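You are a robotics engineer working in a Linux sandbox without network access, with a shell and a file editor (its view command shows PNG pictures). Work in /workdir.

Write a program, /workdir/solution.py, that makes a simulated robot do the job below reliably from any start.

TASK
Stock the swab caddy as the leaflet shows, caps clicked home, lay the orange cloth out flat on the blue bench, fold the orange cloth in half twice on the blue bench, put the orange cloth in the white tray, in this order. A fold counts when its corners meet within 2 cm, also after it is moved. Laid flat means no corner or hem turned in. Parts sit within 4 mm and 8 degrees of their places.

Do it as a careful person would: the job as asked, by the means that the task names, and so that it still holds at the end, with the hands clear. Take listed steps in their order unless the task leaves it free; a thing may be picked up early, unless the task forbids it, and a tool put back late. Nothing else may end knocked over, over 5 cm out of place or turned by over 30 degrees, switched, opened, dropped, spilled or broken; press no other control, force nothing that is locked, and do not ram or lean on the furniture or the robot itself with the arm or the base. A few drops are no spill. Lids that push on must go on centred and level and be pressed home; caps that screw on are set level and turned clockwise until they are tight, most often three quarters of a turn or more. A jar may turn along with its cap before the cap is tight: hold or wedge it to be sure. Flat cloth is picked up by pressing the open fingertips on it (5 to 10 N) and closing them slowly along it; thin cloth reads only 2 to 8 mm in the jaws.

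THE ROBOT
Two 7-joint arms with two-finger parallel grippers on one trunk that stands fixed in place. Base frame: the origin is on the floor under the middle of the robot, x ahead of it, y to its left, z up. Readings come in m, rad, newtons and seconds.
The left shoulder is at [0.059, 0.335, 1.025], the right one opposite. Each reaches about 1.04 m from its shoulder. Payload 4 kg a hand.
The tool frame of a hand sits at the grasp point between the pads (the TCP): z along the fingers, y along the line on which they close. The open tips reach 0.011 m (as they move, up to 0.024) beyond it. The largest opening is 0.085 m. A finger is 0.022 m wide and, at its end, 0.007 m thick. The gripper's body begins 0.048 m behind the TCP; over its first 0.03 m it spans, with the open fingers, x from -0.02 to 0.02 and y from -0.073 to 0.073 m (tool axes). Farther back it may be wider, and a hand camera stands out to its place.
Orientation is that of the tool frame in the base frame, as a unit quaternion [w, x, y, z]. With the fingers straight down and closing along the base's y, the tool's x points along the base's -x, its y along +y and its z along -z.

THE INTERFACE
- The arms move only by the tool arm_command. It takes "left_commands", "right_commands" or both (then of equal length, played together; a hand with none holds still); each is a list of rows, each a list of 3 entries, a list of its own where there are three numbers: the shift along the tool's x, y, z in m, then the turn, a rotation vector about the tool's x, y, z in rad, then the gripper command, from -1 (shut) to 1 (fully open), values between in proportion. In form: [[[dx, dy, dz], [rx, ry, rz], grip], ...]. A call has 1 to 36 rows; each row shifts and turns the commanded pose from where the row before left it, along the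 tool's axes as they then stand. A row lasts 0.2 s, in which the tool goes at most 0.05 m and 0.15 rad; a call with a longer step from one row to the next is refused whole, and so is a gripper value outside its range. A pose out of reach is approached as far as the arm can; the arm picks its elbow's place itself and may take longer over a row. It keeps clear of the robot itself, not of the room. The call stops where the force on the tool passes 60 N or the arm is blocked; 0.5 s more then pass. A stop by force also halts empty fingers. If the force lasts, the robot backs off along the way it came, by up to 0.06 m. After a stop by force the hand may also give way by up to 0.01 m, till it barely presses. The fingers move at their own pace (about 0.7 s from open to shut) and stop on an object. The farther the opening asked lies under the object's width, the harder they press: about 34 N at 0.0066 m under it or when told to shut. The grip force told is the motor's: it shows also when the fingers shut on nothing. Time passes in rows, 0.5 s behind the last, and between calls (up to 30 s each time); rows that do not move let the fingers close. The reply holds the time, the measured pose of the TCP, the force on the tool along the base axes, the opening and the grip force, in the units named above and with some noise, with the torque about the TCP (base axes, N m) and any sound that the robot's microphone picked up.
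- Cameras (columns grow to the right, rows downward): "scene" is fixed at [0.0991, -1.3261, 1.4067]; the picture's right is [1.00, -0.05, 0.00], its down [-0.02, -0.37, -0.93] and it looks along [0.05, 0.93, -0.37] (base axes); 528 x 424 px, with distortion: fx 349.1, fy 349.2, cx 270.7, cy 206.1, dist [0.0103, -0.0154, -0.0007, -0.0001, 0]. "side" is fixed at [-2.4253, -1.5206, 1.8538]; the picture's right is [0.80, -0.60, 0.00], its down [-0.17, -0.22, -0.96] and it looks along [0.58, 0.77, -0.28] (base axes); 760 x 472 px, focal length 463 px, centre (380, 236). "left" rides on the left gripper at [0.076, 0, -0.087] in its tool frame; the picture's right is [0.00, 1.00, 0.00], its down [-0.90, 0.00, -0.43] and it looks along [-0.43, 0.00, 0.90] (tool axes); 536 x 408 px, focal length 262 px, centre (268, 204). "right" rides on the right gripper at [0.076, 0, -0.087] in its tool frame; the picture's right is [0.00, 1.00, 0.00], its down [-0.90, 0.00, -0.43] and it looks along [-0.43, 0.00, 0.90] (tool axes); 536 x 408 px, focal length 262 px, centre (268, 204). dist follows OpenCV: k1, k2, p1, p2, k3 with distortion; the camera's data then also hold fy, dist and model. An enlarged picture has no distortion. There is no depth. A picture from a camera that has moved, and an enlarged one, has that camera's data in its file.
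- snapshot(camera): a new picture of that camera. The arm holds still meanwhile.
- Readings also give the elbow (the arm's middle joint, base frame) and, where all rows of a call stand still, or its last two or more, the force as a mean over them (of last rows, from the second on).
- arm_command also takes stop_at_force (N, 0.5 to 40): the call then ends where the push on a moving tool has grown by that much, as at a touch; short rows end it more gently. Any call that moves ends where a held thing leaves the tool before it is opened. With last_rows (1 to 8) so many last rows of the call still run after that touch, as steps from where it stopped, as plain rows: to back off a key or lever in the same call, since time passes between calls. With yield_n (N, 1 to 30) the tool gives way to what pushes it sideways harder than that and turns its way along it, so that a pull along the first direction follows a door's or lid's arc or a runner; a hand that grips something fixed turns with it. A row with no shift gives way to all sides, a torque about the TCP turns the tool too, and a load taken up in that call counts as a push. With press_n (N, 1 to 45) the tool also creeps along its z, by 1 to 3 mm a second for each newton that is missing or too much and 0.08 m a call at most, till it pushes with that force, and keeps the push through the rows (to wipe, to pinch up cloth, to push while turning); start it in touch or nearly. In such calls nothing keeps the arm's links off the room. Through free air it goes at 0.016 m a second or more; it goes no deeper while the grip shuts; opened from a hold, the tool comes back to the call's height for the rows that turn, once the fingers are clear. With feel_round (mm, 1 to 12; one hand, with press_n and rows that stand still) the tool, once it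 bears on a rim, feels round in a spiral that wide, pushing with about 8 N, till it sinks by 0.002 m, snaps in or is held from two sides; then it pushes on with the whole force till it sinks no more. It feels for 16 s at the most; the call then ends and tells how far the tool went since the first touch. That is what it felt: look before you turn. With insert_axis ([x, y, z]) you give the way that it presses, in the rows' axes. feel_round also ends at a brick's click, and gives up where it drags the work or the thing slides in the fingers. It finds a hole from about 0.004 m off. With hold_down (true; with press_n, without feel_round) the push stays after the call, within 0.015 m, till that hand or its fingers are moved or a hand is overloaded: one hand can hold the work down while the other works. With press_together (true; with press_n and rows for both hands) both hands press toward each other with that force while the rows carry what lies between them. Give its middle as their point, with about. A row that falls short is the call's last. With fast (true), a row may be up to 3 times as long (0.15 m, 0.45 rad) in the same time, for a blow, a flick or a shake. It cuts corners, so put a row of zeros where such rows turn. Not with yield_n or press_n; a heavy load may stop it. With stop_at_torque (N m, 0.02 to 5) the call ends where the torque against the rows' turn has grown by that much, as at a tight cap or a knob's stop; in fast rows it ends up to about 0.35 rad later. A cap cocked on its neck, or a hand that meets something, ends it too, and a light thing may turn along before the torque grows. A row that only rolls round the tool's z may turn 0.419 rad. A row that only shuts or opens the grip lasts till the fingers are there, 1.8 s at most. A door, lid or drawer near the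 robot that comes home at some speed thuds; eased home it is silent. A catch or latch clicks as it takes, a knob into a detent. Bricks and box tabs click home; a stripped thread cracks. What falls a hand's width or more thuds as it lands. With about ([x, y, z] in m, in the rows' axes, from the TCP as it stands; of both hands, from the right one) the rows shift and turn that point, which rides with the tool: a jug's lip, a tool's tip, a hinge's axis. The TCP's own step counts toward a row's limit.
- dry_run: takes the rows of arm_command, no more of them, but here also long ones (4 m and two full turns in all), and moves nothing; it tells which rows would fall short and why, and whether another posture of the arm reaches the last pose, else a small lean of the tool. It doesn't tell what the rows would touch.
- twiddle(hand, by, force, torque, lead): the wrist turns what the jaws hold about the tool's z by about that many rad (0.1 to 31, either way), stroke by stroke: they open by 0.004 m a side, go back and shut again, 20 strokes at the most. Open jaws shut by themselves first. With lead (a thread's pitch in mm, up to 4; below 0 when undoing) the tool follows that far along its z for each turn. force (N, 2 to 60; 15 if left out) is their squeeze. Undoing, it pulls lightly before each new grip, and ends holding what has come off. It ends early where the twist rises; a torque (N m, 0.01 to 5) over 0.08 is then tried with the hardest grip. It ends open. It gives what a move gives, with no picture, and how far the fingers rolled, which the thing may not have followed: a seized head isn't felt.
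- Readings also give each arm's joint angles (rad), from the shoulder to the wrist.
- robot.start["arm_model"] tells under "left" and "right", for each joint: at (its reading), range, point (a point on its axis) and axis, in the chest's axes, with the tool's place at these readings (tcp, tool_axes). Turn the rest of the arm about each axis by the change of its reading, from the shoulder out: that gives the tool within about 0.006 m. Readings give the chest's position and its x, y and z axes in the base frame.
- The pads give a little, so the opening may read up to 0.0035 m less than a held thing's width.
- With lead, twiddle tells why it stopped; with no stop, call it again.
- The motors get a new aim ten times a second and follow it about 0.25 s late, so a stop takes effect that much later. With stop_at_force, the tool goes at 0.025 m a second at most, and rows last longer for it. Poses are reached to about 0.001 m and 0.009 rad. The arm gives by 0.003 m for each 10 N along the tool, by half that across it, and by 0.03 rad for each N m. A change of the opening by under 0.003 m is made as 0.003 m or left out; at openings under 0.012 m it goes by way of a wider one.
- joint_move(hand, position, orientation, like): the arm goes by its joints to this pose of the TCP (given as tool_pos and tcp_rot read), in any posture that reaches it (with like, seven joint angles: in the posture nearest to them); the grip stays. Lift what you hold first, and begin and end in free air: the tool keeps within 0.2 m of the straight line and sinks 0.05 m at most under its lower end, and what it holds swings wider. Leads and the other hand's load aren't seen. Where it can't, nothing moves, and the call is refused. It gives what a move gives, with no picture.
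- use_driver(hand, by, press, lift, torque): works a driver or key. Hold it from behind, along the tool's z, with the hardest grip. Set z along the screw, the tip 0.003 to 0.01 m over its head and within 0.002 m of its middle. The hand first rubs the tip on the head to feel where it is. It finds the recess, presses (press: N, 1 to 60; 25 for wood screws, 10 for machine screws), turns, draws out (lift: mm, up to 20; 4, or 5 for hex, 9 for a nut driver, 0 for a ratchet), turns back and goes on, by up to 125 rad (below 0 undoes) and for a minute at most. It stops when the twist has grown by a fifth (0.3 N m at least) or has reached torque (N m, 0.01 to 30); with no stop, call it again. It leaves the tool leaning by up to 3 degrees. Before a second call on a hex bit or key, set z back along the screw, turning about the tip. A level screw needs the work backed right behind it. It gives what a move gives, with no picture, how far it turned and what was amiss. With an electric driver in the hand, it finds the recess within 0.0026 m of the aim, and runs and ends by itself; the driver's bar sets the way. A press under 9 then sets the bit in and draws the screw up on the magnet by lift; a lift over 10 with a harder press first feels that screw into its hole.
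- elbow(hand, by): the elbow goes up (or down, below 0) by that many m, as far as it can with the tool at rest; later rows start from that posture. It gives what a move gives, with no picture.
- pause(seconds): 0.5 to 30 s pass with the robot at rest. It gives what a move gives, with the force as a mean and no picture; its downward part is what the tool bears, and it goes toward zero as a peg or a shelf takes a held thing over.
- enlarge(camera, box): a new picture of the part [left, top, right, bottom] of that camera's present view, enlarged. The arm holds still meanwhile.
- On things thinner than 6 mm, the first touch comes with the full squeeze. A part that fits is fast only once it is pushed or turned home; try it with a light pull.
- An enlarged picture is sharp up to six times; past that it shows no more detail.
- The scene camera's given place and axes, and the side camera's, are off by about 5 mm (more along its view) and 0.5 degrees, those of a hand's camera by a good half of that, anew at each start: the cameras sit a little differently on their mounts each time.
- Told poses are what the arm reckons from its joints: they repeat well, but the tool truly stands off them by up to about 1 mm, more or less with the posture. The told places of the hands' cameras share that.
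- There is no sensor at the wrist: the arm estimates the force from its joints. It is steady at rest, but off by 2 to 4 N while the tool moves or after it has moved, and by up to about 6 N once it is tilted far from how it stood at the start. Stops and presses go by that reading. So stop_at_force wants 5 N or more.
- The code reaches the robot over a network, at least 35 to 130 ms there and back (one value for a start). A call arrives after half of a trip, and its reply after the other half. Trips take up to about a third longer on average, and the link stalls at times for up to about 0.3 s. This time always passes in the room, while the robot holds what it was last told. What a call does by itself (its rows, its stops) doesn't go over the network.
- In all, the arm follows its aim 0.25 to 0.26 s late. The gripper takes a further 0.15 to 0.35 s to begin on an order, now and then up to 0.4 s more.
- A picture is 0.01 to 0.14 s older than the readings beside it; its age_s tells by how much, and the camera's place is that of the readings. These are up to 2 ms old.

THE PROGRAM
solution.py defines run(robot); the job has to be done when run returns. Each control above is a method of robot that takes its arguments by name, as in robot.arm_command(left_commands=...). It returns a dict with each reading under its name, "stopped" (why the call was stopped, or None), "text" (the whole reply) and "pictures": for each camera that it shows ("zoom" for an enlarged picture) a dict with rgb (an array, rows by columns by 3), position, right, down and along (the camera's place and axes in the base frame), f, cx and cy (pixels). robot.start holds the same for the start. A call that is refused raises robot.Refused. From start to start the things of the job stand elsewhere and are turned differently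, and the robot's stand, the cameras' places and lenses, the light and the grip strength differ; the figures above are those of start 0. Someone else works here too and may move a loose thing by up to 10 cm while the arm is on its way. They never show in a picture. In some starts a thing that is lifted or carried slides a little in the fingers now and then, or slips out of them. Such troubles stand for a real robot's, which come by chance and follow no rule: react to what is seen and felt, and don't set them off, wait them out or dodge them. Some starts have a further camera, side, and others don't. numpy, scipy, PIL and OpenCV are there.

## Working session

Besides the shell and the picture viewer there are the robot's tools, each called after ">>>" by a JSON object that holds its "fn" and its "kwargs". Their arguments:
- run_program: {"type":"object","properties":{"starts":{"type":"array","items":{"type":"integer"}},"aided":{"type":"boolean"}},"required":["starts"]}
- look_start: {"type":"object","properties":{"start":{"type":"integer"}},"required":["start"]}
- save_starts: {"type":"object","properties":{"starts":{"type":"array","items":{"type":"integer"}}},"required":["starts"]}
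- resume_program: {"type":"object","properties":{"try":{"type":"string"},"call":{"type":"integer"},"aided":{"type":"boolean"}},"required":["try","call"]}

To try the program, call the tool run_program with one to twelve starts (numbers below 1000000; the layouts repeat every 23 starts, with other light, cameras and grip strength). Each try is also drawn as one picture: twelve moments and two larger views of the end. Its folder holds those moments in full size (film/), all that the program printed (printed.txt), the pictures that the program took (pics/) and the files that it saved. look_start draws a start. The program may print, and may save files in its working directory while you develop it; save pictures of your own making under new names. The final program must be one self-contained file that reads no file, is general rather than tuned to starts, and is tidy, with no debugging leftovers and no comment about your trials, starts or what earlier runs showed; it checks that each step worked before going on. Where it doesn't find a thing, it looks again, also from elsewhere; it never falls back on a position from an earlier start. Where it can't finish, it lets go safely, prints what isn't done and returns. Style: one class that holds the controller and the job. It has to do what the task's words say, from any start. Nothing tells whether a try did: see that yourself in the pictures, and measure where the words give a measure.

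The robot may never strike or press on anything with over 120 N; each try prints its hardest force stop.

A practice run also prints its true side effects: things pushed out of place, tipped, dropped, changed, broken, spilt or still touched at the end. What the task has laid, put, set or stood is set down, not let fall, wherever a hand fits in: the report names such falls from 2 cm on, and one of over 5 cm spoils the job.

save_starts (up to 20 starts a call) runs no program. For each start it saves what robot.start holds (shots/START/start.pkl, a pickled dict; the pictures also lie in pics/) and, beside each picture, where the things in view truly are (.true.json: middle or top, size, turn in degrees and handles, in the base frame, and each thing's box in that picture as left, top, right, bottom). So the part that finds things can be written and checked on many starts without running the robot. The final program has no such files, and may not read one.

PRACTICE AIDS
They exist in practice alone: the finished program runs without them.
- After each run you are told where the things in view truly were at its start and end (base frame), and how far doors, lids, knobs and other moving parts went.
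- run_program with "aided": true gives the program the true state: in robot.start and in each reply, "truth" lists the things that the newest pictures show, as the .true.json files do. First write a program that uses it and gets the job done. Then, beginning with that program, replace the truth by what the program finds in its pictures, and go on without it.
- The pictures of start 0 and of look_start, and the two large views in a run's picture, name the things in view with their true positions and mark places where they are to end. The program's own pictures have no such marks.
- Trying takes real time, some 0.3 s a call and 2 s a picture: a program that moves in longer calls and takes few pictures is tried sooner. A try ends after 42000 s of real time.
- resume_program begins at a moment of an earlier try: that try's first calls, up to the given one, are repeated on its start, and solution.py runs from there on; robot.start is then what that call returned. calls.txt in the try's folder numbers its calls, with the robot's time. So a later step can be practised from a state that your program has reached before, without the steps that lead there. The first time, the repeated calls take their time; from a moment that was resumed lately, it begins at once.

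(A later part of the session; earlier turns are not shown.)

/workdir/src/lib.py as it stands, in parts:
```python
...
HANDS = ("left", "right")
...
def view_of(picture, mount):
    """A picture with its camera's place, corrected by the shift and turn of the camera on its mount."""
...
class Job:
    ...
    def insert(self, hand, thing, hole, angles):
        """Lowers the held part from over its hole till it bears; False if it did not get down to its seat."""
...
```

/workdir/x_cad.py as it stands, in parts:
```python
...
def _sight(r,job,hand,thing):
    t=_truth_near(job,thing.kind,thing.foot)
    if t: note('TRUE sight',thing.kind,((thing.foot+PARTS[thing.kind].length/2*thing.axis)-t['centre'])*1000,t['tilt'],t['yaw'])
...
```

>>> {"fn": "run_program", "kwargs": {"starts": [13,14,15,16,17,18,19,20,21,22], "aided": true}}

```text
start 13: the program ran to its end; ended at 312 s after 236 calls; force stops 0; side effects: none; picture: runs/023_start13/film.png
truly, at the start (base frame, m): alcohol spray middle [0.685, 0.375, 0.799], turned -90.0 degrees; swab tube middle [0.6, 0.375, 0.785], turned -90.0 degrees; swab tube middle [0.6, 0.325, 0.785], turned -90.0 degrees; inspection torch middle [0.685, 0.25, 0.79], turned -90.0 degrees; die brush middle [0.689, 0.19, 0.754], turned -90.0 degrees; test strip vial middle [0.733, 0.33, 0.776], turned -90.0 degrees; spray cap middle [0.685, 0.312, 0.762], turned -90.0 degrees; test swab middle [0.599, 0.258, 0.786], turned -90.0 degrees; test swab middle [0.602, 0.204, 0.786], turned -90.0 degrees; orange cloth middle [0.745, -0.081, 0.76], its own corners [[0.823, -0.037, 0.741], [0.801, -0.12, 0.741], [0.777, -0.111, 0.785], [0.708, 0.019, 0.741]], 24% lying open; blue bench top [0.81, 0.05, 0.74], turned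 -90.0 degrees; white tray top [0.665, -0.369, 0.744], turned -94.0 degrees; caddy board middle [0.71, 0.29, 0.769], turned -90.0 degrees; swab caddy middle [0.81, 0.29, 0.765], turned -90.0 degrees
truly, at the end (base frame, m): alcohol spray middle [0.811, 0.359, 0.805], turned -87.0 degrees; swab tube middle [0.825, 0.307, 0.791], turned -90.0 degrees; swab tube middle [0.825, 0.261, 0.791], turned -89.0 degrees; inspection torch middle [0.826, 0.216, 0.796], turned -90.0 degrees; die brush middle [0.789, 0.237, 0.804], turned -90.0 degrees; test strip vial middle [0.791, 0.284, 0.782], turned -90.0 degrees; spray cap middle [0.811, 0.359, 0.847], turned -89.0 degrees; test swab middle [0.825, 0.307, 0.811], turned -90.0 degrees; test swab middle [0.825, 0.261, 0.811], turned -92.0 degrees; orange cloth middle [0.745, -0.081, 0.76], its own corners [[0.823, -0.037, 0.741], [0.801, -0.12, 0.741], [0.777, -0.111, 0.785], [0.708, 0.019, 0.741]], 24% lying open; blue bench top [0.81, 0.05, 0.74], turned -90.0 degrees; white tray top [0.665, -0.369, 0.744], turned -94.0 degrees; caddy board middle [0.712, 0.291, 0.769], turned -90.0 degrees; swab caddy middle [0.811, 0.291, 0.765], turned -90.0 degrees; caddy leaflet middle [0.979, 0.406, 0.873], turned -91.0 degrees

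start 14: the program ran to its end; ended at 289 s after 239 calls; force stops 0; side effects: none; picture: runs/023_start14/film.png
truly, at the start (base frame, m): alcohol spray middle [0.685, 0.375, 0.799], turned -90.0 degrees; swab tube middle [0.6, 0.375, 0.785], turned -90.0 degrees; swab tube middle [0.6, 0.325, 0.785], turned -90.0 degrees; inspection torch middle [0.685, 0.25, 0.79], turned -90.0 degrees; die brush middle [0.689, 0.19, 0.754], turned -90.0 degrees; test strip vial middle [0.733, 0.33, 0.776], turned -90.0 degrees; spray cap middle [0.685, 0.312, 0.762], turned -90.0 degrees; test swab middle [0.599, 0.258, 0.786], turned -90.0 degrees; test swab middle [0.602, 0.204, 0.786], turned -90.0 degrees; orange cloth middle [0.745, -0.081, 0.76], its own corners [[0.823, -0.037, 0.741], [0.801, -0.12, 0.741], [0.777, -0.111, 0.785], [0.708, 0.019, 0.741]], 24% lying open; blue bench top [0.81, 0.05, 0.74], turned -90.0 degrees; white tray top [0.718, -0.321, 0.744], turned -79.0 degrees
truly, at the end (base frame, m): alcohol spray middle [0.81, 0.358, 0.805], turned -90.0 degrees; swab tube middle [0.824, 0.306, 0.791], turned -89.0 degrees; swab tube middle [0.825, 0.26, 0.791], turned -89.0 degrees; inspection torch middle [0.825, 0.214, 0.796], turned -90.0 degrees; die brush middle [0.789, 0.237, 0.804], turned -90.0 degrees; test strip vial middle [0.79, 0.283, 0.782], turned -90.0 degrees; spray cap middle [0.81, 0.358, 0.847], turned -90.0 degrees; test swab middle [0.824, 0.306, 0.811], turned -91.0 degrees; test swab middle [0.825, 0.26, 0.811], turned -89.0 degrees; orange cloth middle [0.745, -0.081, 0.76], its own corners [[0.823, -0.037, 0.741], [0.801, -0.12, 0.741], [0.777, -0.111, 0.785], [0.708, 0.019, 0.741]], 24% lying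 open; blue bench top [0.81, 0.05, 0.74], turned -90.0 degrees; white tray top [0.718, -0.321, 0.744], turned -79.0 degrees; caddy board middle [0.71, 0.289, 0.769], turned -89.0 degrees; swab caddy middle [0.81, 0.29, 0.765], turned -90.0 degrees
truly, parts that move: pink mailer left outer wall turns from 90 (shut) to 0 (open) degrees: -0 at the start, -0 to -0 on the way, -0 at the end; pink mailer left inner wall turns from 90 (shut) to 0 (open) degrees: 0 at the start, 0 to 0 on the way, 0 at the end

start 15: the program ran to its end; ended at 296 s after 242 calls; force stops 0; side effects: none; picture: runs/023_start15/film.png
truly, at the start (base frame, m): alcohol spray middle [0.685, 0.375, 0.799], turned -90.0 degrees; swab tube middle [0.6, 0.375, 0.785], turned -90.0 degrees; swab tube middle [0.6, 0.325, 0.785], turned -90.0 degrees; inspection torch middle [0.685, 0.25, 0.79], turned -90.0 degrees; die brush middle [0.689, 0.19, 0.754], turned -90.0 degrees; test strip vial middle [0.733, 0.33, 0.776], turned -90.0 degrees; spray cap middle [0.685, 0.312, 0.762], turned -90.0 degrees; test swab middle [0.6, 0.257, 0.786], turned -90.0 degrees; test swab middle [0.603, 0.204, 0.786], turned -90.0 degrees; orange cloth middle [0.745, -0.082, 0.76], its own corners [[0.823, -0.037, 0.741], [0.801, -0.12, 0.741], [0.777, -0.111, 0.785], [0.708, 0.019, 0.741]], 24% lying open; blue bench top [0.81, 0.05, 0.74], turned -90.0 degrees; white tray top [0.76, -0.388, 0.744], turned -104.0 degrees; cloth tray middle [0.76, -0.388, 0.752], turned -104.0 degrees
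truly, at the end (base frame, m): alcohol spray middle [0.809, 0.358, 0.805], turned -88.0 degrees; swab tube middle [0.823, 0.306, 0.791], turned -89.0 degrees; swab tube middle [0.824, 0.26, 0.791], turned -87.0 degrees; inspection torch middle [0.825, 0.213, 0.796], turned -90.0 degrees; die brush middle [0.788, 0.237, 0.804], turned -89.0 degrees; test strip vial middle [0.789, 0.283, 0.782], turned -89.0 degrees; spray cap middle [0.809, 0.358, 0.847], turned -89.0 degrees; test swab middle [0.823, 0.306, 0.811], turned -91.0 degrees; test swab middle [0.824, 0.26, 0.811], turned -89.0 degrees; orange cloth middle [0.745, -0.082, 0.76], its own corners [[0.823, -0.037, 0.741], [0.801, -0.12, 0.741], [0.777, -0.111, 0.785], [0.708, 0.019, 0.741]], 24% lying open; blue bench top [0.81, 0.05, 0.74], turned -90.0 degrees; white tray top [0.76, -0.388, 0.744], turned -104.0 degrees; caddy board middle [0.71, 0.288, 0.769], turned -89.0 degrees; swab caddy middle [0.81, 0.289, 0.765], turned -89.0 degrees; cloth tray middle [0.76, -0.388, 0.752], turned -104.0 degrees; caddy leaflet middle [0.992, 0.297, 0.873], turned -87.0 degrees
truly, parts that move: pink mailer left inner wall turns from 90 (shut) to 0 (open) degrees: 0 at the start, 0 to 0 on the way, 0 at the end; pink mailer left outer wall turns from 90 (shut) to 0 (open) degrees: -0 at the start, -0 to -0 on the way, -0 at the end

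start 16: the program ran to its end; ended at 322 s after 239 calls; force stops 0; side effects: none; picture: runs/023_start16/film.png
truly, at the start (base frame, m): alcohol spray middle [0.685, 0.375, 0.799], turned -90.0 degrees; swab tube middle [0.6, 0.375, 0.785], turned -90.0 degrees; swab tube middle [0.6, 0.325, 0.785], turned -90.0 degrees; inspection torch middle [0.685, 0.25, 0.79], turned -90.0 degrees; die brush middle [0.689, 0.19, 0.754], turned -90.0 degrees; test strip vial middle [0.733, 0.33, 0.776], turned -90.0 degrees; spray cap middle [0.685, 0.312, 0.762], turned -90.0 degrees; test swab middle [0.6, 0.257, 0.786], turned -90.0 degrees; test swab middle [0.603, 0.204, 0.786], turned -90.0 degrees; orange cloth middle [0.745, -0.082, 0.76], its own corners [[0.823, -0.037, 0.741], [0.801, -0.12, 0.741], [0.777, -0.111, 0.785], [0.708, 0.019, 0.741]], 24% lying open; blue bench top [0.81, 0.05, 0.74], turned -90.0 degrees; white tray top [0.704, -0.366, 0.744], turned -114.0 degrees
truly, at the end (base frame, m): alcohol spray middle [0.811, 0.356, 0.805], turned -91.0 degrees; swab tube middle [0.824, 0.304, 0.791], turned -91.0 degrees; swab tube middle [0.824, 0.258, 0.791], turned -90.0 degrees; inspection torch middle [0.824, 0.212, 0.796], turned -90.0 degrees; die brush middle [0.788, 0.235, 0.804], turned -90.0 degrees; test strip vial middle [0.789, 0.281, 0.782], turned -86.0 degrees; spray cap middle [0.811, 0.356, 0.847], turned -90.0 degrees; test swab middle [0.824, 0.304, 0.811], turned -91.0 degrees; test swab middle [0.824, 0.258, 0.811], turned -95.0 degrees; orange cloth middle [0.745, -0.082, 0.76], its own corners [[0.823, -0.037, 0.741], [0.801, -0.12, 0.741], [0.777, -0.111, 0.785], [0.708, 0.019, 0.741]], 24% lying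 open; blue bench top [0.81, 0.05, 0.74], turned -90.0 degrees; white tray top [0.704, -0.366, 0.744], turned -114.0 degrees; caddy board middle [0.711, 0.288, 0.769], turned -90.0 degrees; swab caddy middle [0.81, 0.288, 0.765], turned -90.0 degrees
truly, parts that move: pink mailer left outer wall turns from 90 (shut) to 0 (open) degrees: -0 at the start, -0 to -0 on the way, -0 at the end; pink mailer front wall turns from 90 (shut) to 0 (open) degrees: 0 at the start, 0 to 0 on the way, 0 at the end

start 17: the program ran to its end; ended at 128 s after 86 calls; force stops 0; side effects: none; picture: runs/023_start17/film.png
truly, at the start (base frame, m): alcohol spray middle [0.685, 0.375, 0.799], turned -90.0 degrees; swab tube middle [0.6, 0.375, 0.785], turned -90.0 degrees; swab tube middle [0.6, 0.325, 0.785], turned -90.0 degrees; inspection torch middle [0.685, 0.25, 0.79], turned -90.0 degrees; die brush middle [0.689, 0.19, 0.754], turned -90.0 degrees; test strip vial middle [0.733, 0.33, 0.776], turned -90.0 degrees; spray cap middle [0.685, 0.312, 0.762], turned -90.0 degrees; test swab middle [0.599, 0.258, 0.786], turned -90.0 degrees; test swab middle [0.602, 0.204, 0.786], turned -90.0 degrees; orange cloth middle [0.745, -0.081, 0.76], its own corners [[0.823, -0.037, 0.741], [0.801, -0.12, 0.741], [0.777, -0.111, 0.785], [0.708, 0.019, 0.741]], 24% lying open; blue bench top [0.81, 0.05, 0.74], turned -90.0 degrees; white tray top [0.69, -0.394, 0.744], turned -116.0 degrees; caddy board middle [0.71, 0.29, 0.769], turned -90.0 degrees; swab caddy middle [0.81, 0.29, 0.765], turned -90.0 degrees
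truly, at the end (base frame, m): alcohol spray middle [0.685, 0.375, 0.799], turned -90.0 degrees; swab tube middle [0.824, 0.306, 0.791], turned -90.0 degrees; swab tube middle [0.708, 0.268, 0.757], turned 3.0 degrees; inspection torch middle [0.685, 0.25, 0.79], turned -90.0 degrees; die brush middle [0.689, 0.19, 0.754], turned -90.0 degrees; test strip vial middle [0.733, 0.33, 0.776], turned -90.0 degrees; spray cap middle [0.682, 0.313, 0.762], turned -92.0 degrees; test swab middle [0.599, 0.257, 0.786], turned -90.0 degrees; test swab middle [0.602, 0.204, 0.786], turned -90.0 degrees; orange cloth middle [0.745, -0.081, 0.76], its own corners [[0.823, -0.037, 0.741], [0.801, -0.12, 0.741], [0.777, -0.111, 0.785], [0.708, 0.019, 0.741]], 24% lying open; blue bench top [0.81, 0.05, 0.74], turned -90.0 degrees; white tray top [0.69, -0.394, 0.744], turned -116.0 degrees; caddy board middle [0.71, 0.29, 0.769], turned -90.0 degrees; swab caddy middle [0.81, 0.29, 0.765], turned -90.0 degrees
truly, parts that move: pink mailer left outer wall turns from 90 (shut) to 0 (open) degrees: -0 at the start, -0 to -0 on the way, -0 at the end; pink mailer left inner wall turns from 90 (shut) to 0 (open) degrees: 0 at the start, 0 to 0 on the way, 0 at the end
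Not done: the tube is out of reach

start 18: the program ran to its end; ended at 322 s after 263 calls; force stops 0; side effects: none; picture: runs/023_start18/film.png
truly, at the start (base frame, m): alcohol spray middle [0.685, 0.375, 0.799], turned -90.0 degrees; swab tube middle [0.6, 0.375, 0.785], turned -90.0 degrees; swab tube middle [0.6, 0.325, 0.785], turned -90.0 degrees; inspection torch middle [0.685, 0.25, 0.79], turned -90.0 degrees; die brush middle [0.689, 0.19, 0.754], turned -90.0 degrees; test strip vial middle [0.733, 0.33, 0.776], turned -90.0 degrees; spray cap middle [0.685, 0.312, 0.762], turned -90.0 degrees; test swab middle [0.603, 0.204, 0.786], turned -90.0 degrees; orange cloth middle [0.745, -0.082, 0.76], its own corners [[0.823, -0.037, 0.741], [0.801, -0.12, 0.741], [0.777, -0.111, 0.785], [0.708, 0.019, 0.741]], 24% lying open; blue bench top [0.81, 0.05, 0.74], turned -90.0 degrees; white tray top [0.66, -0.36, 0.744], turned -107.0 degrees; cloth tray middle [0.66, -0.36, 0.752], turned -107.0 degrees
truly, at the end (base frame, m): alcohol spray middle [0.809, 0.357, 0.805], turned -104.0 degrees; swab tube middle [0.824, 0.305, 0.791], turned -89.0 degrees; swab tube middle [0.825, 0.259, 0.791], turned -89.0 degrees; inspection torch middle [0.826, 0.213, 0.796], turned -89.0 degrees; die brush middle [0.701, 0.237, 0.754], turned -89.0 degrees; test strip vial middle [0.79, 0.281, 0.782], turned -89.0 degrees; spray cap middle [0.809, 0.357, 0.847], turned -90.0 degrees; test swab middle [0.824, 0.305, 0.811], turned -90.0 degrees; test swab middle [0.825, 0.259, 0.811], turned -95.0 degrees; orange cloth middle [0.745, -0.082, 0.76], its own corners [[0.823, -0.037, 0.741], [0.801, -0.12, 0.741], [0.777, -0.111,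 0.785], [0.708, 0.019, 0.741]], 24% lying open; blue bench top [0.81, 0.05, 0.74], turned -90.0 degrees; white tray top [0.66, -0.36, 0.744], turned -107.0 degrees; caddy board middle [0.71, 0.288, 0.769], turned -89.0 degrees; swab caddy middle [0.81, 0.289, 0.765], turned -89.0 degrees; cloth tray middle [0.66, -0.36, 0.752], turned -107.0 degrees; caddy leaflet middle [0.99, 0.384, 0.873], turned -89.0 degrees
truly, parts that move: pink mailer back wall turns from 90 (shut) to 0 (open) degrees: -0 at the start, -0 to -0 on the way, -0 at the end
Not done: the brush is out of reach

start 19: the program ran to its end; ended at 293 s after 235 calls; force stops 0; side effects: none; picture: runs/023_start19/film.png
truly, at the start (base frame, m): alcohol spray middle [0.685, 0.375, 0.799], turned -90.0 degrees; swab tube middle [0.6, 0.375, 0.785], turned -90.0 degrees; swab tube middle [0.6, 0.325, 0.785], turned -90.0 degrees; inspection torch middle [0.685, 0.25, 0.79], turned -90.0 degrees; die brush middle [0.689, 0.19, 0.754], turned -90.0 degrees; test strip vial middle [0.733, 0.33, 0.776], turned -90.0 degrees; spray cap middle [0.685, 0.312, 0.762], turned -90.0 degrees; test swab middle [0.6, 0.257, 0.786], turned -90.0 degrees; test swab middle [0.603, 0.204, 0.786], turned -90.0 degrees; orange cloth middle [0.745, -0.082, 0.76], its own corners [[0.823, -0.037, 0.741], [0.801, -0.12, 0.741], [0.777, -0.111, 0.785], [0.708, 0.019, 0.741]], 24% lying open; blue bench top [0.81, 0.05, 0.74], turned -90.0 degrees; white tray top [0.756, -0.354, 0.744], turned -109.0 degrees
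truly, at the end (base frame, m): alcohol spray middle [0.809, 0.357, 0.805], turned -90.0 degrees; swab tube middle [0.823, 0.305, 0.791], turned -90.0 degrees; swab tube middle [0.823, 0.259, 0.791], turned -86.0 degrees; inspection torch middle [0.824, 0.213, 0.796], turned -90.0 degrees; die brush middle [0.788, 0.237, 0.804], turned -90.0 degrees; test strip vial middle [0.788, 0.282, 0.782], turned -89.0 degrees; spray cap middle [0.809, 0.357, 0.847], turned -90.0 degrees; test swab middle [0.823, 0.305, 0.811], turned -91.0 degrees; test swab middle [0.823, 0.259, 0.811], turned -89.0 degrees; orange cloth middle [0.745, -0.082, 0.76], its own corners [[0.823, -0.037, 0.741], [0.801, -0.12, 0.741], [0.777, -0.111, 0.785], [0.708, 0.019, 0.741]], 24% lying open; blue bench top [0.81, 0.05, 0.74], turned -90.0 degrees; white tray top [0.756, -0.354, 0.744], turned -109.0 degrees; caddy board middle [0.71, 0.288, 0.769], turned -89.0 degrees; swab caddy middle [0.809, 0.289, 0.765], turned -90.0 degrees; caddy leaflet middle [0.981, 0.406, 0.873], turned -92.0 degrees
truly, parts that move: pink mailer left inner wall turns from 90 (shut) to 0 (open) degrees: 0 at the start, 0 to 0 on the way, 0 at the end

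start 20: the program ran to its end; ended at 270 s after 167 calls; force stops 0; side effects: none; picture: runs/023_start20/film.png
truly, at the start (base frame, m): alcohol spray middle [0.685, 0.375, 0.799], turned -90.0 degrees; swab tube middle [0.6, 0.375, 0.785], turned -90.0 degrees; swab tube middle [0.6, 0.325, 0.785], turned -90.0 degrees; inspection torch middle [0.685, 0.25, 0.79], turned -90.0 degrees; die brush middle [0.689, 0.19, 0.754], turned -90.0 degrees; test strip vial middle [0.733, 0.33, 0.776], turned -90.0 degrees; spray cap middle [0.685, 0.312, 0.762], turned -90.0 degrees; test swab middle [0.6, 0.257, 0.786], turned -90.0 degrees; test swab middle [0.603, 0.204, 0.786], turned -90.0 degrees; orange cloth middle [0.745, -0.082, 0.76], its own corners [[0.823, -0.037, 0.741], [0.801, -0.12, 0.741], [0.777, -0.111, 0.785], [0.708, 0.019, 0.741]], 24% lying open; blue bench top [0.81, 0.05, 0.74], turned -90.0 degrees; white tray top [0.687, -0.416, 0.744], turned -79.0 degrees; cloth tray middle [0.687, -0.416, 0.752], turned -79.0 degrees
truly, at the end (base frame, m): alcohol spray middle [0.684, 0.373, 0.799], turned -89.0 degrees; swab tube middle [0.825, 0.305, 0.791], turned -74.0 degrees; swab tube middle [0.825, 0.259, 0.791], turned -89.0 degrees; inspection torch middle [0.686, 0.247, 0.79], turned -89.0 degrees; die brush middle [0.69, 0.188, 0.754], turned -90.0 degrees; test strip vial middle [0.733, 0.328, 0.776], turned -89.0 degrees; spray cap middle [0.685, 0.31, 0.762], turned -89.0 degrees; test swab middle [0.828, 0.308, 0.817], turned -93.0 degrees; test swab middle [0.869, 0.294, 0.749], turned 7.0 degrees; orange cloth middle [0.745, -0.082, 0.76], its own corners [[0.823, -0.037, 0.741], [0.801, -0.12, 0.741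], [0.777, -0.111, 0.785], [0.708, 0.019, 0.741]], 24% lying open; blue bench top [0.81, 0.05, 0.74], turned -90.0 degrees; white tray top [0.687, -0.416, 0.744], turned -79.0 degrees; caddy board middle [0.71, 0.288, 0.769], turned -89.0 degrees; swab caddy middle [0.811, 0.289, 0.765], turned -89.0 degrees; cloth tray middle [0.687, -0.416, 0.752], turned -79.0 degrees
truly, parts that move: pink mailer left inner wall turns from 90 (shut) to 0 (open) degrees: 0 at the start, 0 to 0 on the way, 0 at the end; pink mailer left outer wall turns from 90 (shut) to 0 (open) degrees: -0 at the start, -0 to -0 on the way, -0 at the end
Not done: the swab is out of reach

start 21: the program ran to its end; ended at 316 s after 257 calls; force stops 0; side effects: none; picture: runs/023_start21/film.png
truly, at the start (base frame, m): alcohol spray middle [0.685, 0.375, 0.799], turned -90.0 degrees; swab tube middle [0.6, 0.375, 0.785], turned -90.0 degrees; swab tube middle [0.6, 0.325, 0.785], turned -90.0 degrees; inspection torch middle [0.685, 0.25, 0.79], turned -90.0 degrees; die brush middle [0.689, 0.19, 0.754], turned -90.0 degrees; test strip vial middle [0.733, 0.33, 0.776], turned -90.0 degrees; spray cap middle [0.685, 0.312, 0.762], turned -90.0 degrees; test swab middle [0.599, 0.258, 0.786], turned -90.0 degrees; test swab middle [0.602, 0.204, 0.786], turned -90.0 degrees; orange cloth middle [0.745, -0.081, 0.76], its own corners [[0.823, -0.037, 0.741], [0.801, -0.12, 0.741], [0.777, -0.111, 0.785], [0.708, 0.019, 0.741]], 24% lying open; blue bench top [0.81, 0.05, 0.74], turned -90.0 degrees; white tray top [0.689, -0.409, 0.744], turned -104.0 degrees; caddy board middle [0.71, 0.29, 0.769], turned -90.0 degrees; swab caddy middle [0.81, 0.29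, 0.765], turned -90.0 degrees
truly, at the end (base frame, m): alcohol spray middle [0.809, 0.358, 0.805], turned -89.0 degrees; swab tube middle [0.823, 0.306, 0.791], turned -90.0 degrees; swab tube middle [0.824, 0.26, 0.791], turned -88.0 degrees; inspection torch middle [0.824, 0.214, 0.796], turned -90.0 degrees; die brush middle [0.788, 0.236, 0.804], turned -89.0 degrees; test strip vial middle [0.789, 0.282, 0.782], turned -88.0 degrees; spray cap middle [0.809, 0.358, 0.847], turned -90.0 degrees; test swab middle [0.823, 0.306, 0.811], turned -90.0 degrees; test swab middle [0.824, 0.26, 0.811], turned -90.0 degrees; orange cloth middle [0.745, -0.081, 0.76], its own corners [[0.823, -0.037, 0.741], [0.801, -0.12, 0.741], [0.777, -0.111, 0.785], [0.708, 0.019, 0.741]], 24% lying open; blue bench top [0.81, 0.05, 0.74], turned -90.0 degrees; white tray top [0.689, -0.409, 0.744], turned -104.0 degrees; caddy board middle [0.71, 0.288, 0.769], turned -89.0 degrees; swab caddy middle [0.81, 0.289, 0.765], turned -89.0 degrees
truly, parts that move: pink mailer left outer wall turns from 90 (shut) to 0 (open) degrees: -0 at the start, -0 to -0 on the way, -0 at the end; pink mailer left inner wall turns from 90 (shut) to 0 (open) degrees: 0 at the start, 0 to 0 on the way, 0 at the end

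start 22: the program ran to its end; ended at 324 s after 238 calls; force stops 0; side effects: none; picture: runs/023_start22/film.png
truly, at the start (base frame, m): alcohol spray middle [0.685, 0.375, 0.799], turned -90.0 degrees; swab tube middle [0.6, 0.375, 0.785], turned -90.0 degrees; swab tube middle [0.6, 0.325, 0.785], turned -90.0 degrees; inspection torch middle [0.685, 0.25, 0.79], turned -90.0 degrees; die brush middle [0.689, 0.19, 0.754], turned -90.0 degrees; test strip vial middle [0.733, 0.33, 0.776], turned -90.0 degrees; spray cap middle [0.685, 0.312, 0.762], turned -90.0 degrees; test swab middle [0.599, 0.258, 0.786], turned -90.0 degrees; test swab middle [0.602, 0.204, 0.786], turned -90.0 degrees; orange cloth middle [0.745, -0.079, 0.761], its own corners [[0.823, -0.037, 0.741], [0.801, -0.12, 0.741], [0.774, -0.11, 0.792], [0.707, 0.02, 0.742]], 22% lying open; white tray top [0.714, -0.301, 0.744], turned -67.0 degrees; cloth tray middle [0.714, -0.301, 0.752], turned -67.0 degrees
truly, at the end (base frame, m): alcohol spray middle [0.809, 0.356, 0.805], turned -90.0 degrees; swab tube middle [0.822, 0.305, 0.791], turned -90.0 degrees; swab tube middle [0.823, 0.259, 0.791], turned -90.0 degrees; inspection torch middle [0.823, 0.213, 0.796], turned -90.0 degrees; die brush middle [0.787, 0.235, 0.804], turned -90.0 degrees; test strip vial middle [0.788, 0.281, 0.782], turned -90.0 degrees; spray cap middle [0.809, 0.356, 0.847], turned -90.0 degrees; test swab middle [0.822, 0.305, 0.811], turned -90.0 degrees; test swab middle [0.823, 0.259, 0.811], turned -97.0 degrees; orange cloth middle [0.745, -0.079, 0.761], its own corners [[0.823, -0.037, 0.741], [0.801, -0.12, 0.741], [0.774, -0.11, 0.792], [0.707, 0.02, 0.742]],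 22% lying open; blue bench top [0.81, 0.05, 0.74], turned -90.0 degrees; white tray top [0.714, -0.301, 0.744], turned -67.0 degrees; caddy board middle [0.709, 0.288, 0.769], turned -89.0 degrees; swab caddy middle [0.809, 0.289, 0.765], turned -90.0 degrees; cloth tray middle [0.714, -0.301, 0.752], turned -67.0 degrees
truly, parts that move: pink mailer left inner wall turns from 90 (shut) to 0 (open) degrees: 0 at the start, 0 to 0 on the way, 0 at the end; pink mailer left outer wall turns from 90 (shut) to 0 (open) degrees: -0 at the start, -0 to -0 on the way, -0 at the end; pink mailer front wall turns from 90 (shut) to 0 (open) degrees: 0 at the start, 0 to 0 on the way, 0 at the end
```

```bash
cd /workdir && cat > lg.sh <<'E'
#!/bin/bash
# lg.sh run from_call to_call
awk -v a=$2 -v b=$3 '{ if (match($0,/#[0-9]+/)) n=substr($0,RSTART+1,RLENGTH-1)+0 } n>=a && n<=b' runs/$1/log.txt | grep -v -E "pic [0-9]|= find_part|= fit_caddy|< (survey|let_go|sight True)|> (sight|plan_transfer|track_caddy|locate)|< track_caddy True" | sed -E 's/^ +//; s/stopped in row ([0-9]+) \((left|right) hand\): /r\1 /; s/the force on the tool changed.*as much/force/; s/\{kind=([a-z]+) foot=(\[[^]]*\]) axis=(\[[^]]*\])[^}]*\}/{\1 \2 \3}/g; s/  +/ /g' | cut -c1-${W:-150}
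E
chmod +x lg.sh; for s in 17 18 20 21; do echo "== $s"; grep -n -B1 -E "< (take|carry|insert|press_home|sight) False" runs/023_start$s/log.txt | grep -E "#|False" | sed -E 's/ +/ /g' | cut -c1-200; done; echo; ./lg.sh 023_start17 58 70; echo;  ./lg.sh 023_start20 88 150 | grep -v -E "find_rim|TRUE sight"
```

```text
== 17
151- #72 t110.1 l [0.816, 0.2621, 0.8083] F[-2.3, -1.3, 3.2] op 0.0000 stop_at_force=6 
152: < insert False
== 18
297- #138 t177.8 l [0.7068, 0.3694, 0.8734] F[-1.0, -0.4, 0.6] op 0.0137 STOP stopped in row 5 (left hand): the held thing left the tool; the comman 
298: < carry False
551: < sight False
553: < take False
== 20
217- #107 t168.4 l [0.8303, 0.3041, 0.856] F[-3.5, 1.5, 5.9] op 0.0181 
218: < press_home False
300- #144 t244.3 l [0.8206, 0.2986, 0.9082] F[-1.6, 0.7, 3.4] op 0.0181 stop_at_force=6 STOP stopped in row 3 (left hand): the force on the tool changed by as much 
301: < insert False
== 21
499: < sight False
501: < take False

= find_rim (tube) ([0.6167 0.3235 0.7479], 0.1807)
TRUE sight tube [16.7397 -1.4649 0.3814] 0 -90
#60 t83.8 l [0.6125, 0.3233, 0.8224] F[-0.5, 0.2, -1.0] op 0.0283 
#61 t85.0 l [0.6125, 0.3233, 0.8223] F[-0.6, 0.2, -1.0] op 0.0161 
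< take True
> carry left {tube [0.6167 0.3235 0.7479] [0. 0. 1.]} [0.8198 0.2591 0.8686] [-0.4962 19.9993 -0.1732]
#62 t88.2 l [0.8203, 0.2591, 0.8679] F[1.0, 0.2, -1.3] op 0.0161 
< carry True
> insert left {tube [0.6167 0.3235 0.7479] [0. 0. 1.]} right tube [-0.4962 19.9993 -0.1732]
TRUE held swab tube [-13.1 0.7 -37. ] 1
= find_rim (tube) ([0.8298 0.2586 0.7932], 0.221)
= find_held (tube) ([0.8399 0.2585 0.7939], [-0.1348 0.0012 0.9909])
TRUE held swab tube [-13. 0.7 -36.9] 1
TRUE track [ 1.0362 -0.5727] 0.3553 (0.81, 0.29, 0.765)
#67 t91.4 l [0.821, 0.2595, 0.8684] F[-0.1, 0.7, -1.4] op 0.0161 
#68 t92.2 l [0.8212, 0.2605, 0.8682] F[-0.4, -0.2, -0.5] op 0.0161 
#69 t93.9 l [0.8213, 0.2595, 0.8563] F[1.5, -0.9, 0.1] op 0.0161 stop_at_force=6 STOP r5 force 
#70 t95.3 l [0.8213, 0.26, 0.8563] F[1.0, -0.2, 0.2] op 0.0161 stop_at_force=11 STOP r4 force 

TRUE held test swab [ 6. 0.3 -42.1] 1
= find_held (swab) ([0.8263 0.3048 0.8414], [0. 0. 1.])
TRUE held test swab [ 6. 0.3 -42. ] 1
TRUE track [0.883 0.15 ] -1.007 (0.81, 0.289, 0.765)
#91 t114.7 l [0.8202, 0.3057, 0.9208] F[1.0, -2.4, 0.0] op 0.0181 
#92 t115.5 l [0.8209, 0.3041, 0.9215] F[0.0, -0.8, 0.2] op 0.0181 
#93 t119.1 l [0.8215, 0.3052, 0.8587] F[-0.6, -0.5, 1.8] op 0.0181 stop_at_force=6 STOP r15 the force on the tool changed by as muc 
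#94 t120.5 l [0.8213, 0.3044, 0.8583] F[0.2, -1.8, 2.7] op 0.0181 stop_at_force=11 STOP r4 force 
#95 t137.7 l [0.821, 0.3053, 0.8584] F[0.1, -0.5, 6.3] op 0.0181 press_n=8 feel_round=4 
#96 t138.9 l [0.8228, 0.3049, 0.8585] F[-1.0, 0.0, 1.9] op 0.0181 stop_at_force=6 STOP r3 force 
#97 t156.2 l [0.8311, 0.3032, 0.8576] F[-2.8, 0.3, 6.7] op 0.0181 press_n=8 feel_round=8 
#98 t157.3 l [0.83, 0.303, 0.8567] F[-2.7, -0.4, 2.1] op 0.0181 stop_at_force=6 STOP r3 force 
< insert True
> press_home left
#99 t158.5 l [0.8303, 0.3028, 0.8566] F[-4.7, 1.0, 8.8] op 0.0181 
#100 t159.7 l [0.8298, 0.3028, 0.8564] F[-3.9, 0.6, 15.5] op 0.0181 
#101 t160.8 l [0.8296, 0.3028, 0.8562] F[-4.1, 0.6, 22.1] op 0.0181 
#102 t161.9 l [0.8295, 0.303, 0.8563] F[-3.3, 2.4, 27.3] op 0.0181 
#103 t163.1 l [0.8295, 0.3033, 0.8559] F[-3.0, 2.2, 34.0] op 0.0181 
#104 t164.7 l [0.83, 0.3038, 0.8557] F[-3.9, 0.1, 4.9] op 0.0181 STOP r3 the arm was blocked (hand on something o 
#105 t165.9 l [0.8294, 0.304, 0.8558] F[-4.2, 0.4, 10.9] op 0.0181 
#106 t167.0 l [0.8302, 0.3041, 0.8558] F[-5.2, 0.2, 18.8] op 0.0181 
#107 t168.4 l [0.8303, 0.3041, 0.856] F[-3.5, 1.5, 5.9] op 0.0181 
< press_home False
> let_go left swab
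#108 t170.3 l [0.8289, 0.3038, 0.8554] F[1.3, -0.1, 1.4] op 0.0253 
#109 t171.5 l [0.8304, 0.304, 0.919] F[1.8, -1.1, -0.2] op 0.0253 
< stock_part False
> stock_part left swab left tube
> survey left 0
#110 t174.4 l [0.6031, 0.2895, 1.0565] F[-0.7, -1.0, -0.4] op 0.0851 
#113 t176.9 l [0.6051, 0.1698, 1.0299] F[0.6, -1.6, 2.0] op 0.0851 
#116 t180.8 l [0.6043, 0.4079, 1.0294] F[0.5, -1.1, 0.9] op 0.0851 
TRUE track [ 0.6922 -0.2179] -0.6229 (0.811, 0.289, 0.765)
< locate {swab [0.6049 0.2002 0.7485] [0. 0. 1.]}
< plan_transfer ([ 0.3771 19.9996 0.1316], [ 0.3771 19.9996 0.1316])
> take left {swab [0.6049 0.2002 0.7485] [0. 0. 1.]} [ 0.3771 19.9996 0.1316]
#119 t185.4 l [0.6002, 0.2008, 0.901] F[0.9, -1.4, 2.2] op 0.0304 
#122 t188.0 l [0.6026, 0.1993, 0.9015] F[0.5, -1.1, 1.2] op 0.0304 
#123 t190.2 l [0.6018, 0.1998, 0.866] F[-0.5, -1.2, 2.4] op 0.0304 stop_at_force=6 
#126 t192.0 l [0.6018, 0.1999, 0.8662] F[-0.5, -1.2, 2.3] op 0.0304 
#127 t194.2 l [0.6018, 0.1998, 0.8277] F[-1.3, -0.2, 1.8] op 0.0304 stop_at_force=6 
#130 t196.0 l [0.6018, 0.2, 0.8279] F[-1.3, -0.1, 1.8] op 0.0304 
#131 t197.4 l [0.6018, 0.2, 0.8279] F[-1.4, -0.1, 1.8] op 0.0181 
< take True
> carry left {swab [0.606 0.1997 0.7485] [0. 0. 1.]} [0.8213 0.3048 0.9211] [ 0.3771 19.9996 0.1316]
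#132 t201.2 l [0.8211, 0.3035, 0.9214] F[-0.7, -2.7, 1.0] op 0.0181 
< carry True
> insert left {swab [0.606 0.1997 0.7485] [0. 0. 1.]} left tube [ 0.3771 19.9996 0.1316]
TRUE held test swab [ 2. 0.2 -41.3] 3
= find_held (swab) ([0.8202 0.304 0.8419], [0.0698 0.0005 0.9976])
TRUE held test swab [ 1.9 0.2 -41.4] 3
TRUE track [0.5581 0.2647] -0.8837 (0.811, 0.289, 0.765)
#137 t204.2 l [0.8215, 0.3059, 0.9217] F[-1.0, -2.1, -0.8] op 0.0181 
#138 t204.9 l [0.8211, 0.3043, 0.9216] F[-1.7, -1.2, 0.1] op 0.0181 
#139 t206.4 l [0.8211, 0.304, 0.9097] F[0.0, -1.2, 2.4] op 0.0181 stop_at_force=6 STOP r4 force 
#140 t207.8 l [0.8215, 0.304, 0.9094] F[-0.3, -0.7, 1.1] op 0.0181 stop_at_force=11 STOP r4 force 
#141 t224.9 l [0.8208, 0.3043, 0.9079] F[-1.4, -2.0, 8.8] op 0.0181 press_n=8 feel_round=4 
#142 t226.1 l [0.8213, 0.3035, 0.9081] F[-0.5, -1.2, 0.6] op 0.0181 stop_at_force=6 STOP r3 force 
#143 t243.2 l [0.8203, 0.2986, 0.908] F[0.0, 2.3, 7.9] op 0.0181 press_n=8 feel_round=8 
#144 t244.3 l [0.8206, 0.2986, 0.9082] F[-1.6, 0.7, 3.4] op 0.0181 stop_at_force=6 STOP r3 force 
< insert False
> let_go left swab
#145 t245.5 l [0.8205, 0.2985, 0.9071] F[0.3, 0.2, 1.4] op 0.0253 
#146 t246.6 l [0.8212, 0.2985, 0.9214] F[0.0, -1.5, 2.1] op 0.0256 
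< stock_part False
> stock_part left swab left tube
> survey left 0
#147 t248.9 l [0.6021, 0.289, 1.0558] F[0.2, 0.7, 1.4] op 0.0851 
#150 t252.2 l [0.6048, 0.1717, 1.0305] F[0.4, -0.5, 1.3] op 0.0851 
```

```bash
cd /workdir && ./lg.sh 023_start18 136 141 | grep -v -E "find_rim"; ./lg.sh 023_start18 246 263| grep -v -E "find_rim"; echo; ./lg.sh 023_start21 215 232 | grep -v -E "find_rim"; python3 - <<'E'
import re,glob,collections,numpy as np
np.set_printoptions(precision=1,suppress=True,linewidth=200)
S=collections.defaultdict(list); H=collections.defaultdict(list); C=collections.defaultdict(list)
for f in sorted(glob.glob('runs/02[23]_*/log.txt')):
    L=open(f).read().split('\n')
    for i,l in enumerate(L):
        m=re.search(r'TRUE sight (\w+) \[([^\]]*)\]',l)
        if m:
            S[m[1]].append([float(x) for x in m[2].split()][:2])
            c=re.search(r', ([\d.]+)\)$',L[i-2]); 
            if c: C[m[1]].append(float(c[1]))
        if 'TRUE caddy' in l: print(f[5:16],l.strip()[10:])
for k,v in S.items():
    v=np.array(v); print(k,len(v),'median',np.median(v,0),'p90',np.percentile(abs(v),90,axis=0),'max',abs(v).max(0),'clarity',np.round(np.percentile(C[k],[0,10,50]),2).tolist() if C[k] else '')
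E
```

```text
#136 t174.1 l [0.68, 0.3723, 0.8198] F[0.2, -1.0, 1.7] op 0.0485 
#137 t175.9 l [0.68, 0.3722, 0.8197] F[-0.2, -0.9, 1.7] op 0.0360 
< take True
> carry left {spray [0.684 0.3727 0.7477] [0. 0. 1.]} [0.8059 0.3562 0.8662] [ 1.0534 19.9966 0.3677]
#138 t177.8 l [0.7068, 0.3694, 0.8734] F[-1.0, -0.4, 0.6] op 0.0137 STOP r5 the held thing left the tool; the comman 
< carry False
> let_go left spray
#139 t179.1 l [0.7068, 0.3695, 0.8734] F[-0.6, -0.5, 0.6] op 0.0437 
#140 t180.1 l [0.7067, 0.3693, 0.9196] F[0.9, 0.3, 0.8] op 0.0437 
< stock_part False
> stock_part left spray spray
> survey left 0
#141 t181.9 l [0.6022, 0.2858, 1.0553] F[1.5, 0.2, 1.1] op 0.0847 
TRUE sight brush [-0.1206 -0.4771 0.1814] 90 -90
#247 t302.2 l [0.7046, 0.1876, 0.8171] F[-0.5, -0.5, 2.8] op 0.0252 
< sight False
TRUE sight brush [-12.1206 -49.4771 0.1814] 90 -89
< take False
> let_go left brush
#250 t304.5 l [0.7042, 0.1875, 0.8154] F[1.6, 0.5, 1.4] op 0.0199 
#251 t306.7 l [0.7039, 0.1883, 0.9036] F[0.0, 0.0, 1.8] op 0.0199 
< stock_part False
> stock_part left brush brush
> survey left 0
#252 t308.0 l [0.7037, 0.1878, 0.9093] F[0.7, 1.2, 0.8] op 0.0847 
#255 t310.0 l [0.7021, 0.1884, 0.9146] F[0.1, -1.0, 2.0] op 0.0847 
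#258 t316.6 l [0.7002, 0.1882, 0.9379] F[-0.3, -1.5, 0.9] op 0.0847 
TRUE track [ 0.0554 -0.5637] -0.2037 (0.81, 0.289, 0.765)
< locate {brush [0.6501 0.237 0.7542] [1. 0.005 0. ]}
< plan_transfer None
#261 t320.5 l [0.5993, 0.2899, 1.0409] F[-0.1, -0.3, 1.2] op 0.0847 

TRUE held test strip vial [ 4. -1.1 -33.6] 2
= find_held (vial) ([0.7915 0.2849 0.7939], [0.0262 0.0003 0.9997])
TRUE held test strip vial [ 4. -1. -33.6] 2
TRUE track [0.602 0.9194] -0.4248 (0.81, 0.289, 0.765)
#218 t263.6 l [0.7855, 0.2829, 0.8555] F[0.9, 0.9, -2.5] op 0.0228 
#219 t264.4 l [0.7854, 0.283, 0.8554] F[0.9, 0.9, -2.5] op 0.0228 
#220 t267.0 l [0.7858, 0.2828, 0.8157] F[1.0, 1.2, -1.4] op 0.0228 stop_at_force=6 STOP r10 the force on the tool changed by as muc 
< insert True
> let_go left vial
#221 t268.2 l [0.7858, 0.2828, 0.8157] F[1.3, 1.1, -1.9] op 0.0300 
#222 t269.5 l [0.7862, 0.2828, 0.9201] F[0.4, 0.9, -2.1] op 0.0300 
< stock_part True
> stock_part left brush brush
< locate {brush [0.6395 0.1879 0.7545] [1. 0. 0.]}
< plan_transfer ([ 0. -10. -0.], [ 0.5752 79.996 0.8031])
> take left {brush [0.6395 0.1879 0.7545] [1. 0. 0.]} [ 0. -10. -0.]
#223 t271.3 l [0.6336, 0.1879, 0.8914] F[-0.9, 0.1, -0.8] op 0.0252 
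TRUE sight brush [-0.005 0.0223 0.4814] 90 -90
#226 t274.4 l [0.7051, 0.189, 0.817] F[1.2, -0.9, 0.5] op 0.0252 
< sight False
TRUE sight brush [ -2.005 -69.9777 0.4814] 90 -95
< take False
> let_go left brush
#229 t276.5 l [0.7043, 0.189, 0.8154] F[0.7, 0.9, -1.8] op 0.0199 
#230 t278.0 l [0.7039, 0.1893, 0.9049] F[2.0, 2.0, 0.4] op 0.0199 
< stock_part False
> stock_part left brush brush
> survey left 0
#231 t279.5 l [0.7029, 0.1896, 0.9091] F[1.4, -0.7, 1.5] op 0.0852 
022_start12  [ 0.9481  0.5525 -0.2186 -0.0333] [-0.3312 -2.43    3.7574  0.368  -0.1436  0.081 ]
022_start8/  [ 0.5908  0.1111 -0.3186  0.1828] [-1.7725  2.1181  1.0446 -3.2875 -1.0235  0.1238]
023_start13  [ 0.7796 -0.1584 -0.5186 -0.2082] [ 2.2193 -1.6653  2.2557 -0.7156  0.2684  0.003 ]
023_start14  [ 1.013  -0.0205 -0.5186 -0.0986] [-1.6582 -1.1983  0.1504  0.3005 -1.5125 -0.1127]
023_start15  [ 0.7178  0.6315 -0.4186 -0.1164] [ 0.5127  1.4484 -1.2575  0.6388  0.3305 -0.6973]
023_start16  [-0.0379 -1.0785  0.1814 -0.0663] [-1.1792  2.0332 -0.5211  3.7169 -0.2026  3.6267]
023_start17  [ 0.0274 -0.7817 -0.1186 -0.174 ] [ 0.3802  1.8338 -1.9629  4.4996  2.0845  1.4715]
023_start18  [ 0.6992 -0.6661 -0.3186  0.0817] [-1.6522  2.569  -2.859   4.673   1.1594  0.7918]
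023_start19  [ 1.5984 -0.0708 -0.2186 -0.1143] [ 0.2027 -1.0989 -3.37   -6.654   0.2856  1.2384]
023_start20  [ 0.7934 -0.587   0.4814 -0.1861] [ 0.8632 -1.3318 -1.1606  0.2989  0.6099  3.5618]
023_start21  [ 1.0207  0.0307 -0.0186 -0.0006] [ 0.4922 -1.6516 -2.2212  0.6088  4.1489  0.7858]
023_start22  [ 0.5704 -0.4595  0.0814  0.0109] [ 0.0495 -0.6111 -0.3821 -0.7556 -0.9823 -0.4583]
tube 72 median [ 0.5 -0. ] p90 [3.9 0.7] max [16.7  1.5] clarity [0.18, 0.22, 0.29]
swab 66 median [ 1.6 -1.4] p90 [3.2 2.9] max [4.  3.2] clarity [0.69, 0.73, 0.8]
spray 22 median [-0.1  0. ] p90 [0.8 1. ] max [1.3 1.2] clarity [0.14, 0.15, 0.16]
cap 30 median [0.3 0.2] p90 [1.5 1. ] max [1.8 1.4] clarity [0.56, 0.61, 0.63]
torch 27 median [0.6 0.5] p90 [1.  0.7] max [1.5 0.9] clarity [0.89, 0.9, 0.91]
vial 27 median [ 0.2 -0. ] p90 [1.2 0.9] max [1.7 1.4] clarity [0.35, 0.35, 0.59]
brush 20 median [-0.2  0. ] p90 [2.3 6.4] max [12.1 70. ] clarity 
```

```bash
cd /workdir && cat > tl.py <<'E'
import sys,pickle,glob,time; sys.path.insert(0,'src')
from lib import *
np.set_printoptions(precision=1,suppress=True,linewidth=190)
def ld(f):
    d=pickle.load(open(f,'rb')); d['view']=view_of(d['pic'],d['job']['mount'][d['cam']] if d['cam'] in HANDS else np.zeros(6)); return d
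def sheet(ims,cols,scale=1,out='v/m.png'):
    h=max(i.shape[0] for i in ims); w=max(i.shape[1] for i in ims); ims=[np.pad(i,((0,h-i.shape[0]),(0,w-i.shape[1]),(0,0))) for i in ims]
    ims+=[np.zeros_like(ims[0])]*(-len(ims)%cols)
    M=np.vstack([np.hstack(ims[i:i+cols]) for i in range(0,len(ims),cols)])
    cv2.imwrite(out,cv2.resize(M[...,::-1],None,fx=scale,fy=scale,interpolation=cv2.INTER_AREA))
def label(im,t):
    im=im.copy(); cv2.putText(im,t,(3,16),0,0.55,(0,0,0),3); cv2.putText(im,t,(3,16),0,0.55,(255,255,0),1); return im
E
cat > t.py <<'E'
from tl import *
ims=[]
for r in ['023_start17','022_start12','023_start14','023_start22']:
    for f in sorted(glob.glob(f'runs/{r}/*_sight.pkl'))[3:6]:
        ims.append(label(ld(f)['view'].rgb[:,68:468],f[5:-10]))
ims+= [ld(f)['view'].rgb[:,68:468] for f in sorted(glob.glob('runs/023_start17/*_survey.pkl'))[-3:]]
sheet(ims,5,0.8)
E
python3 t.py
```

```text
(no output)
```

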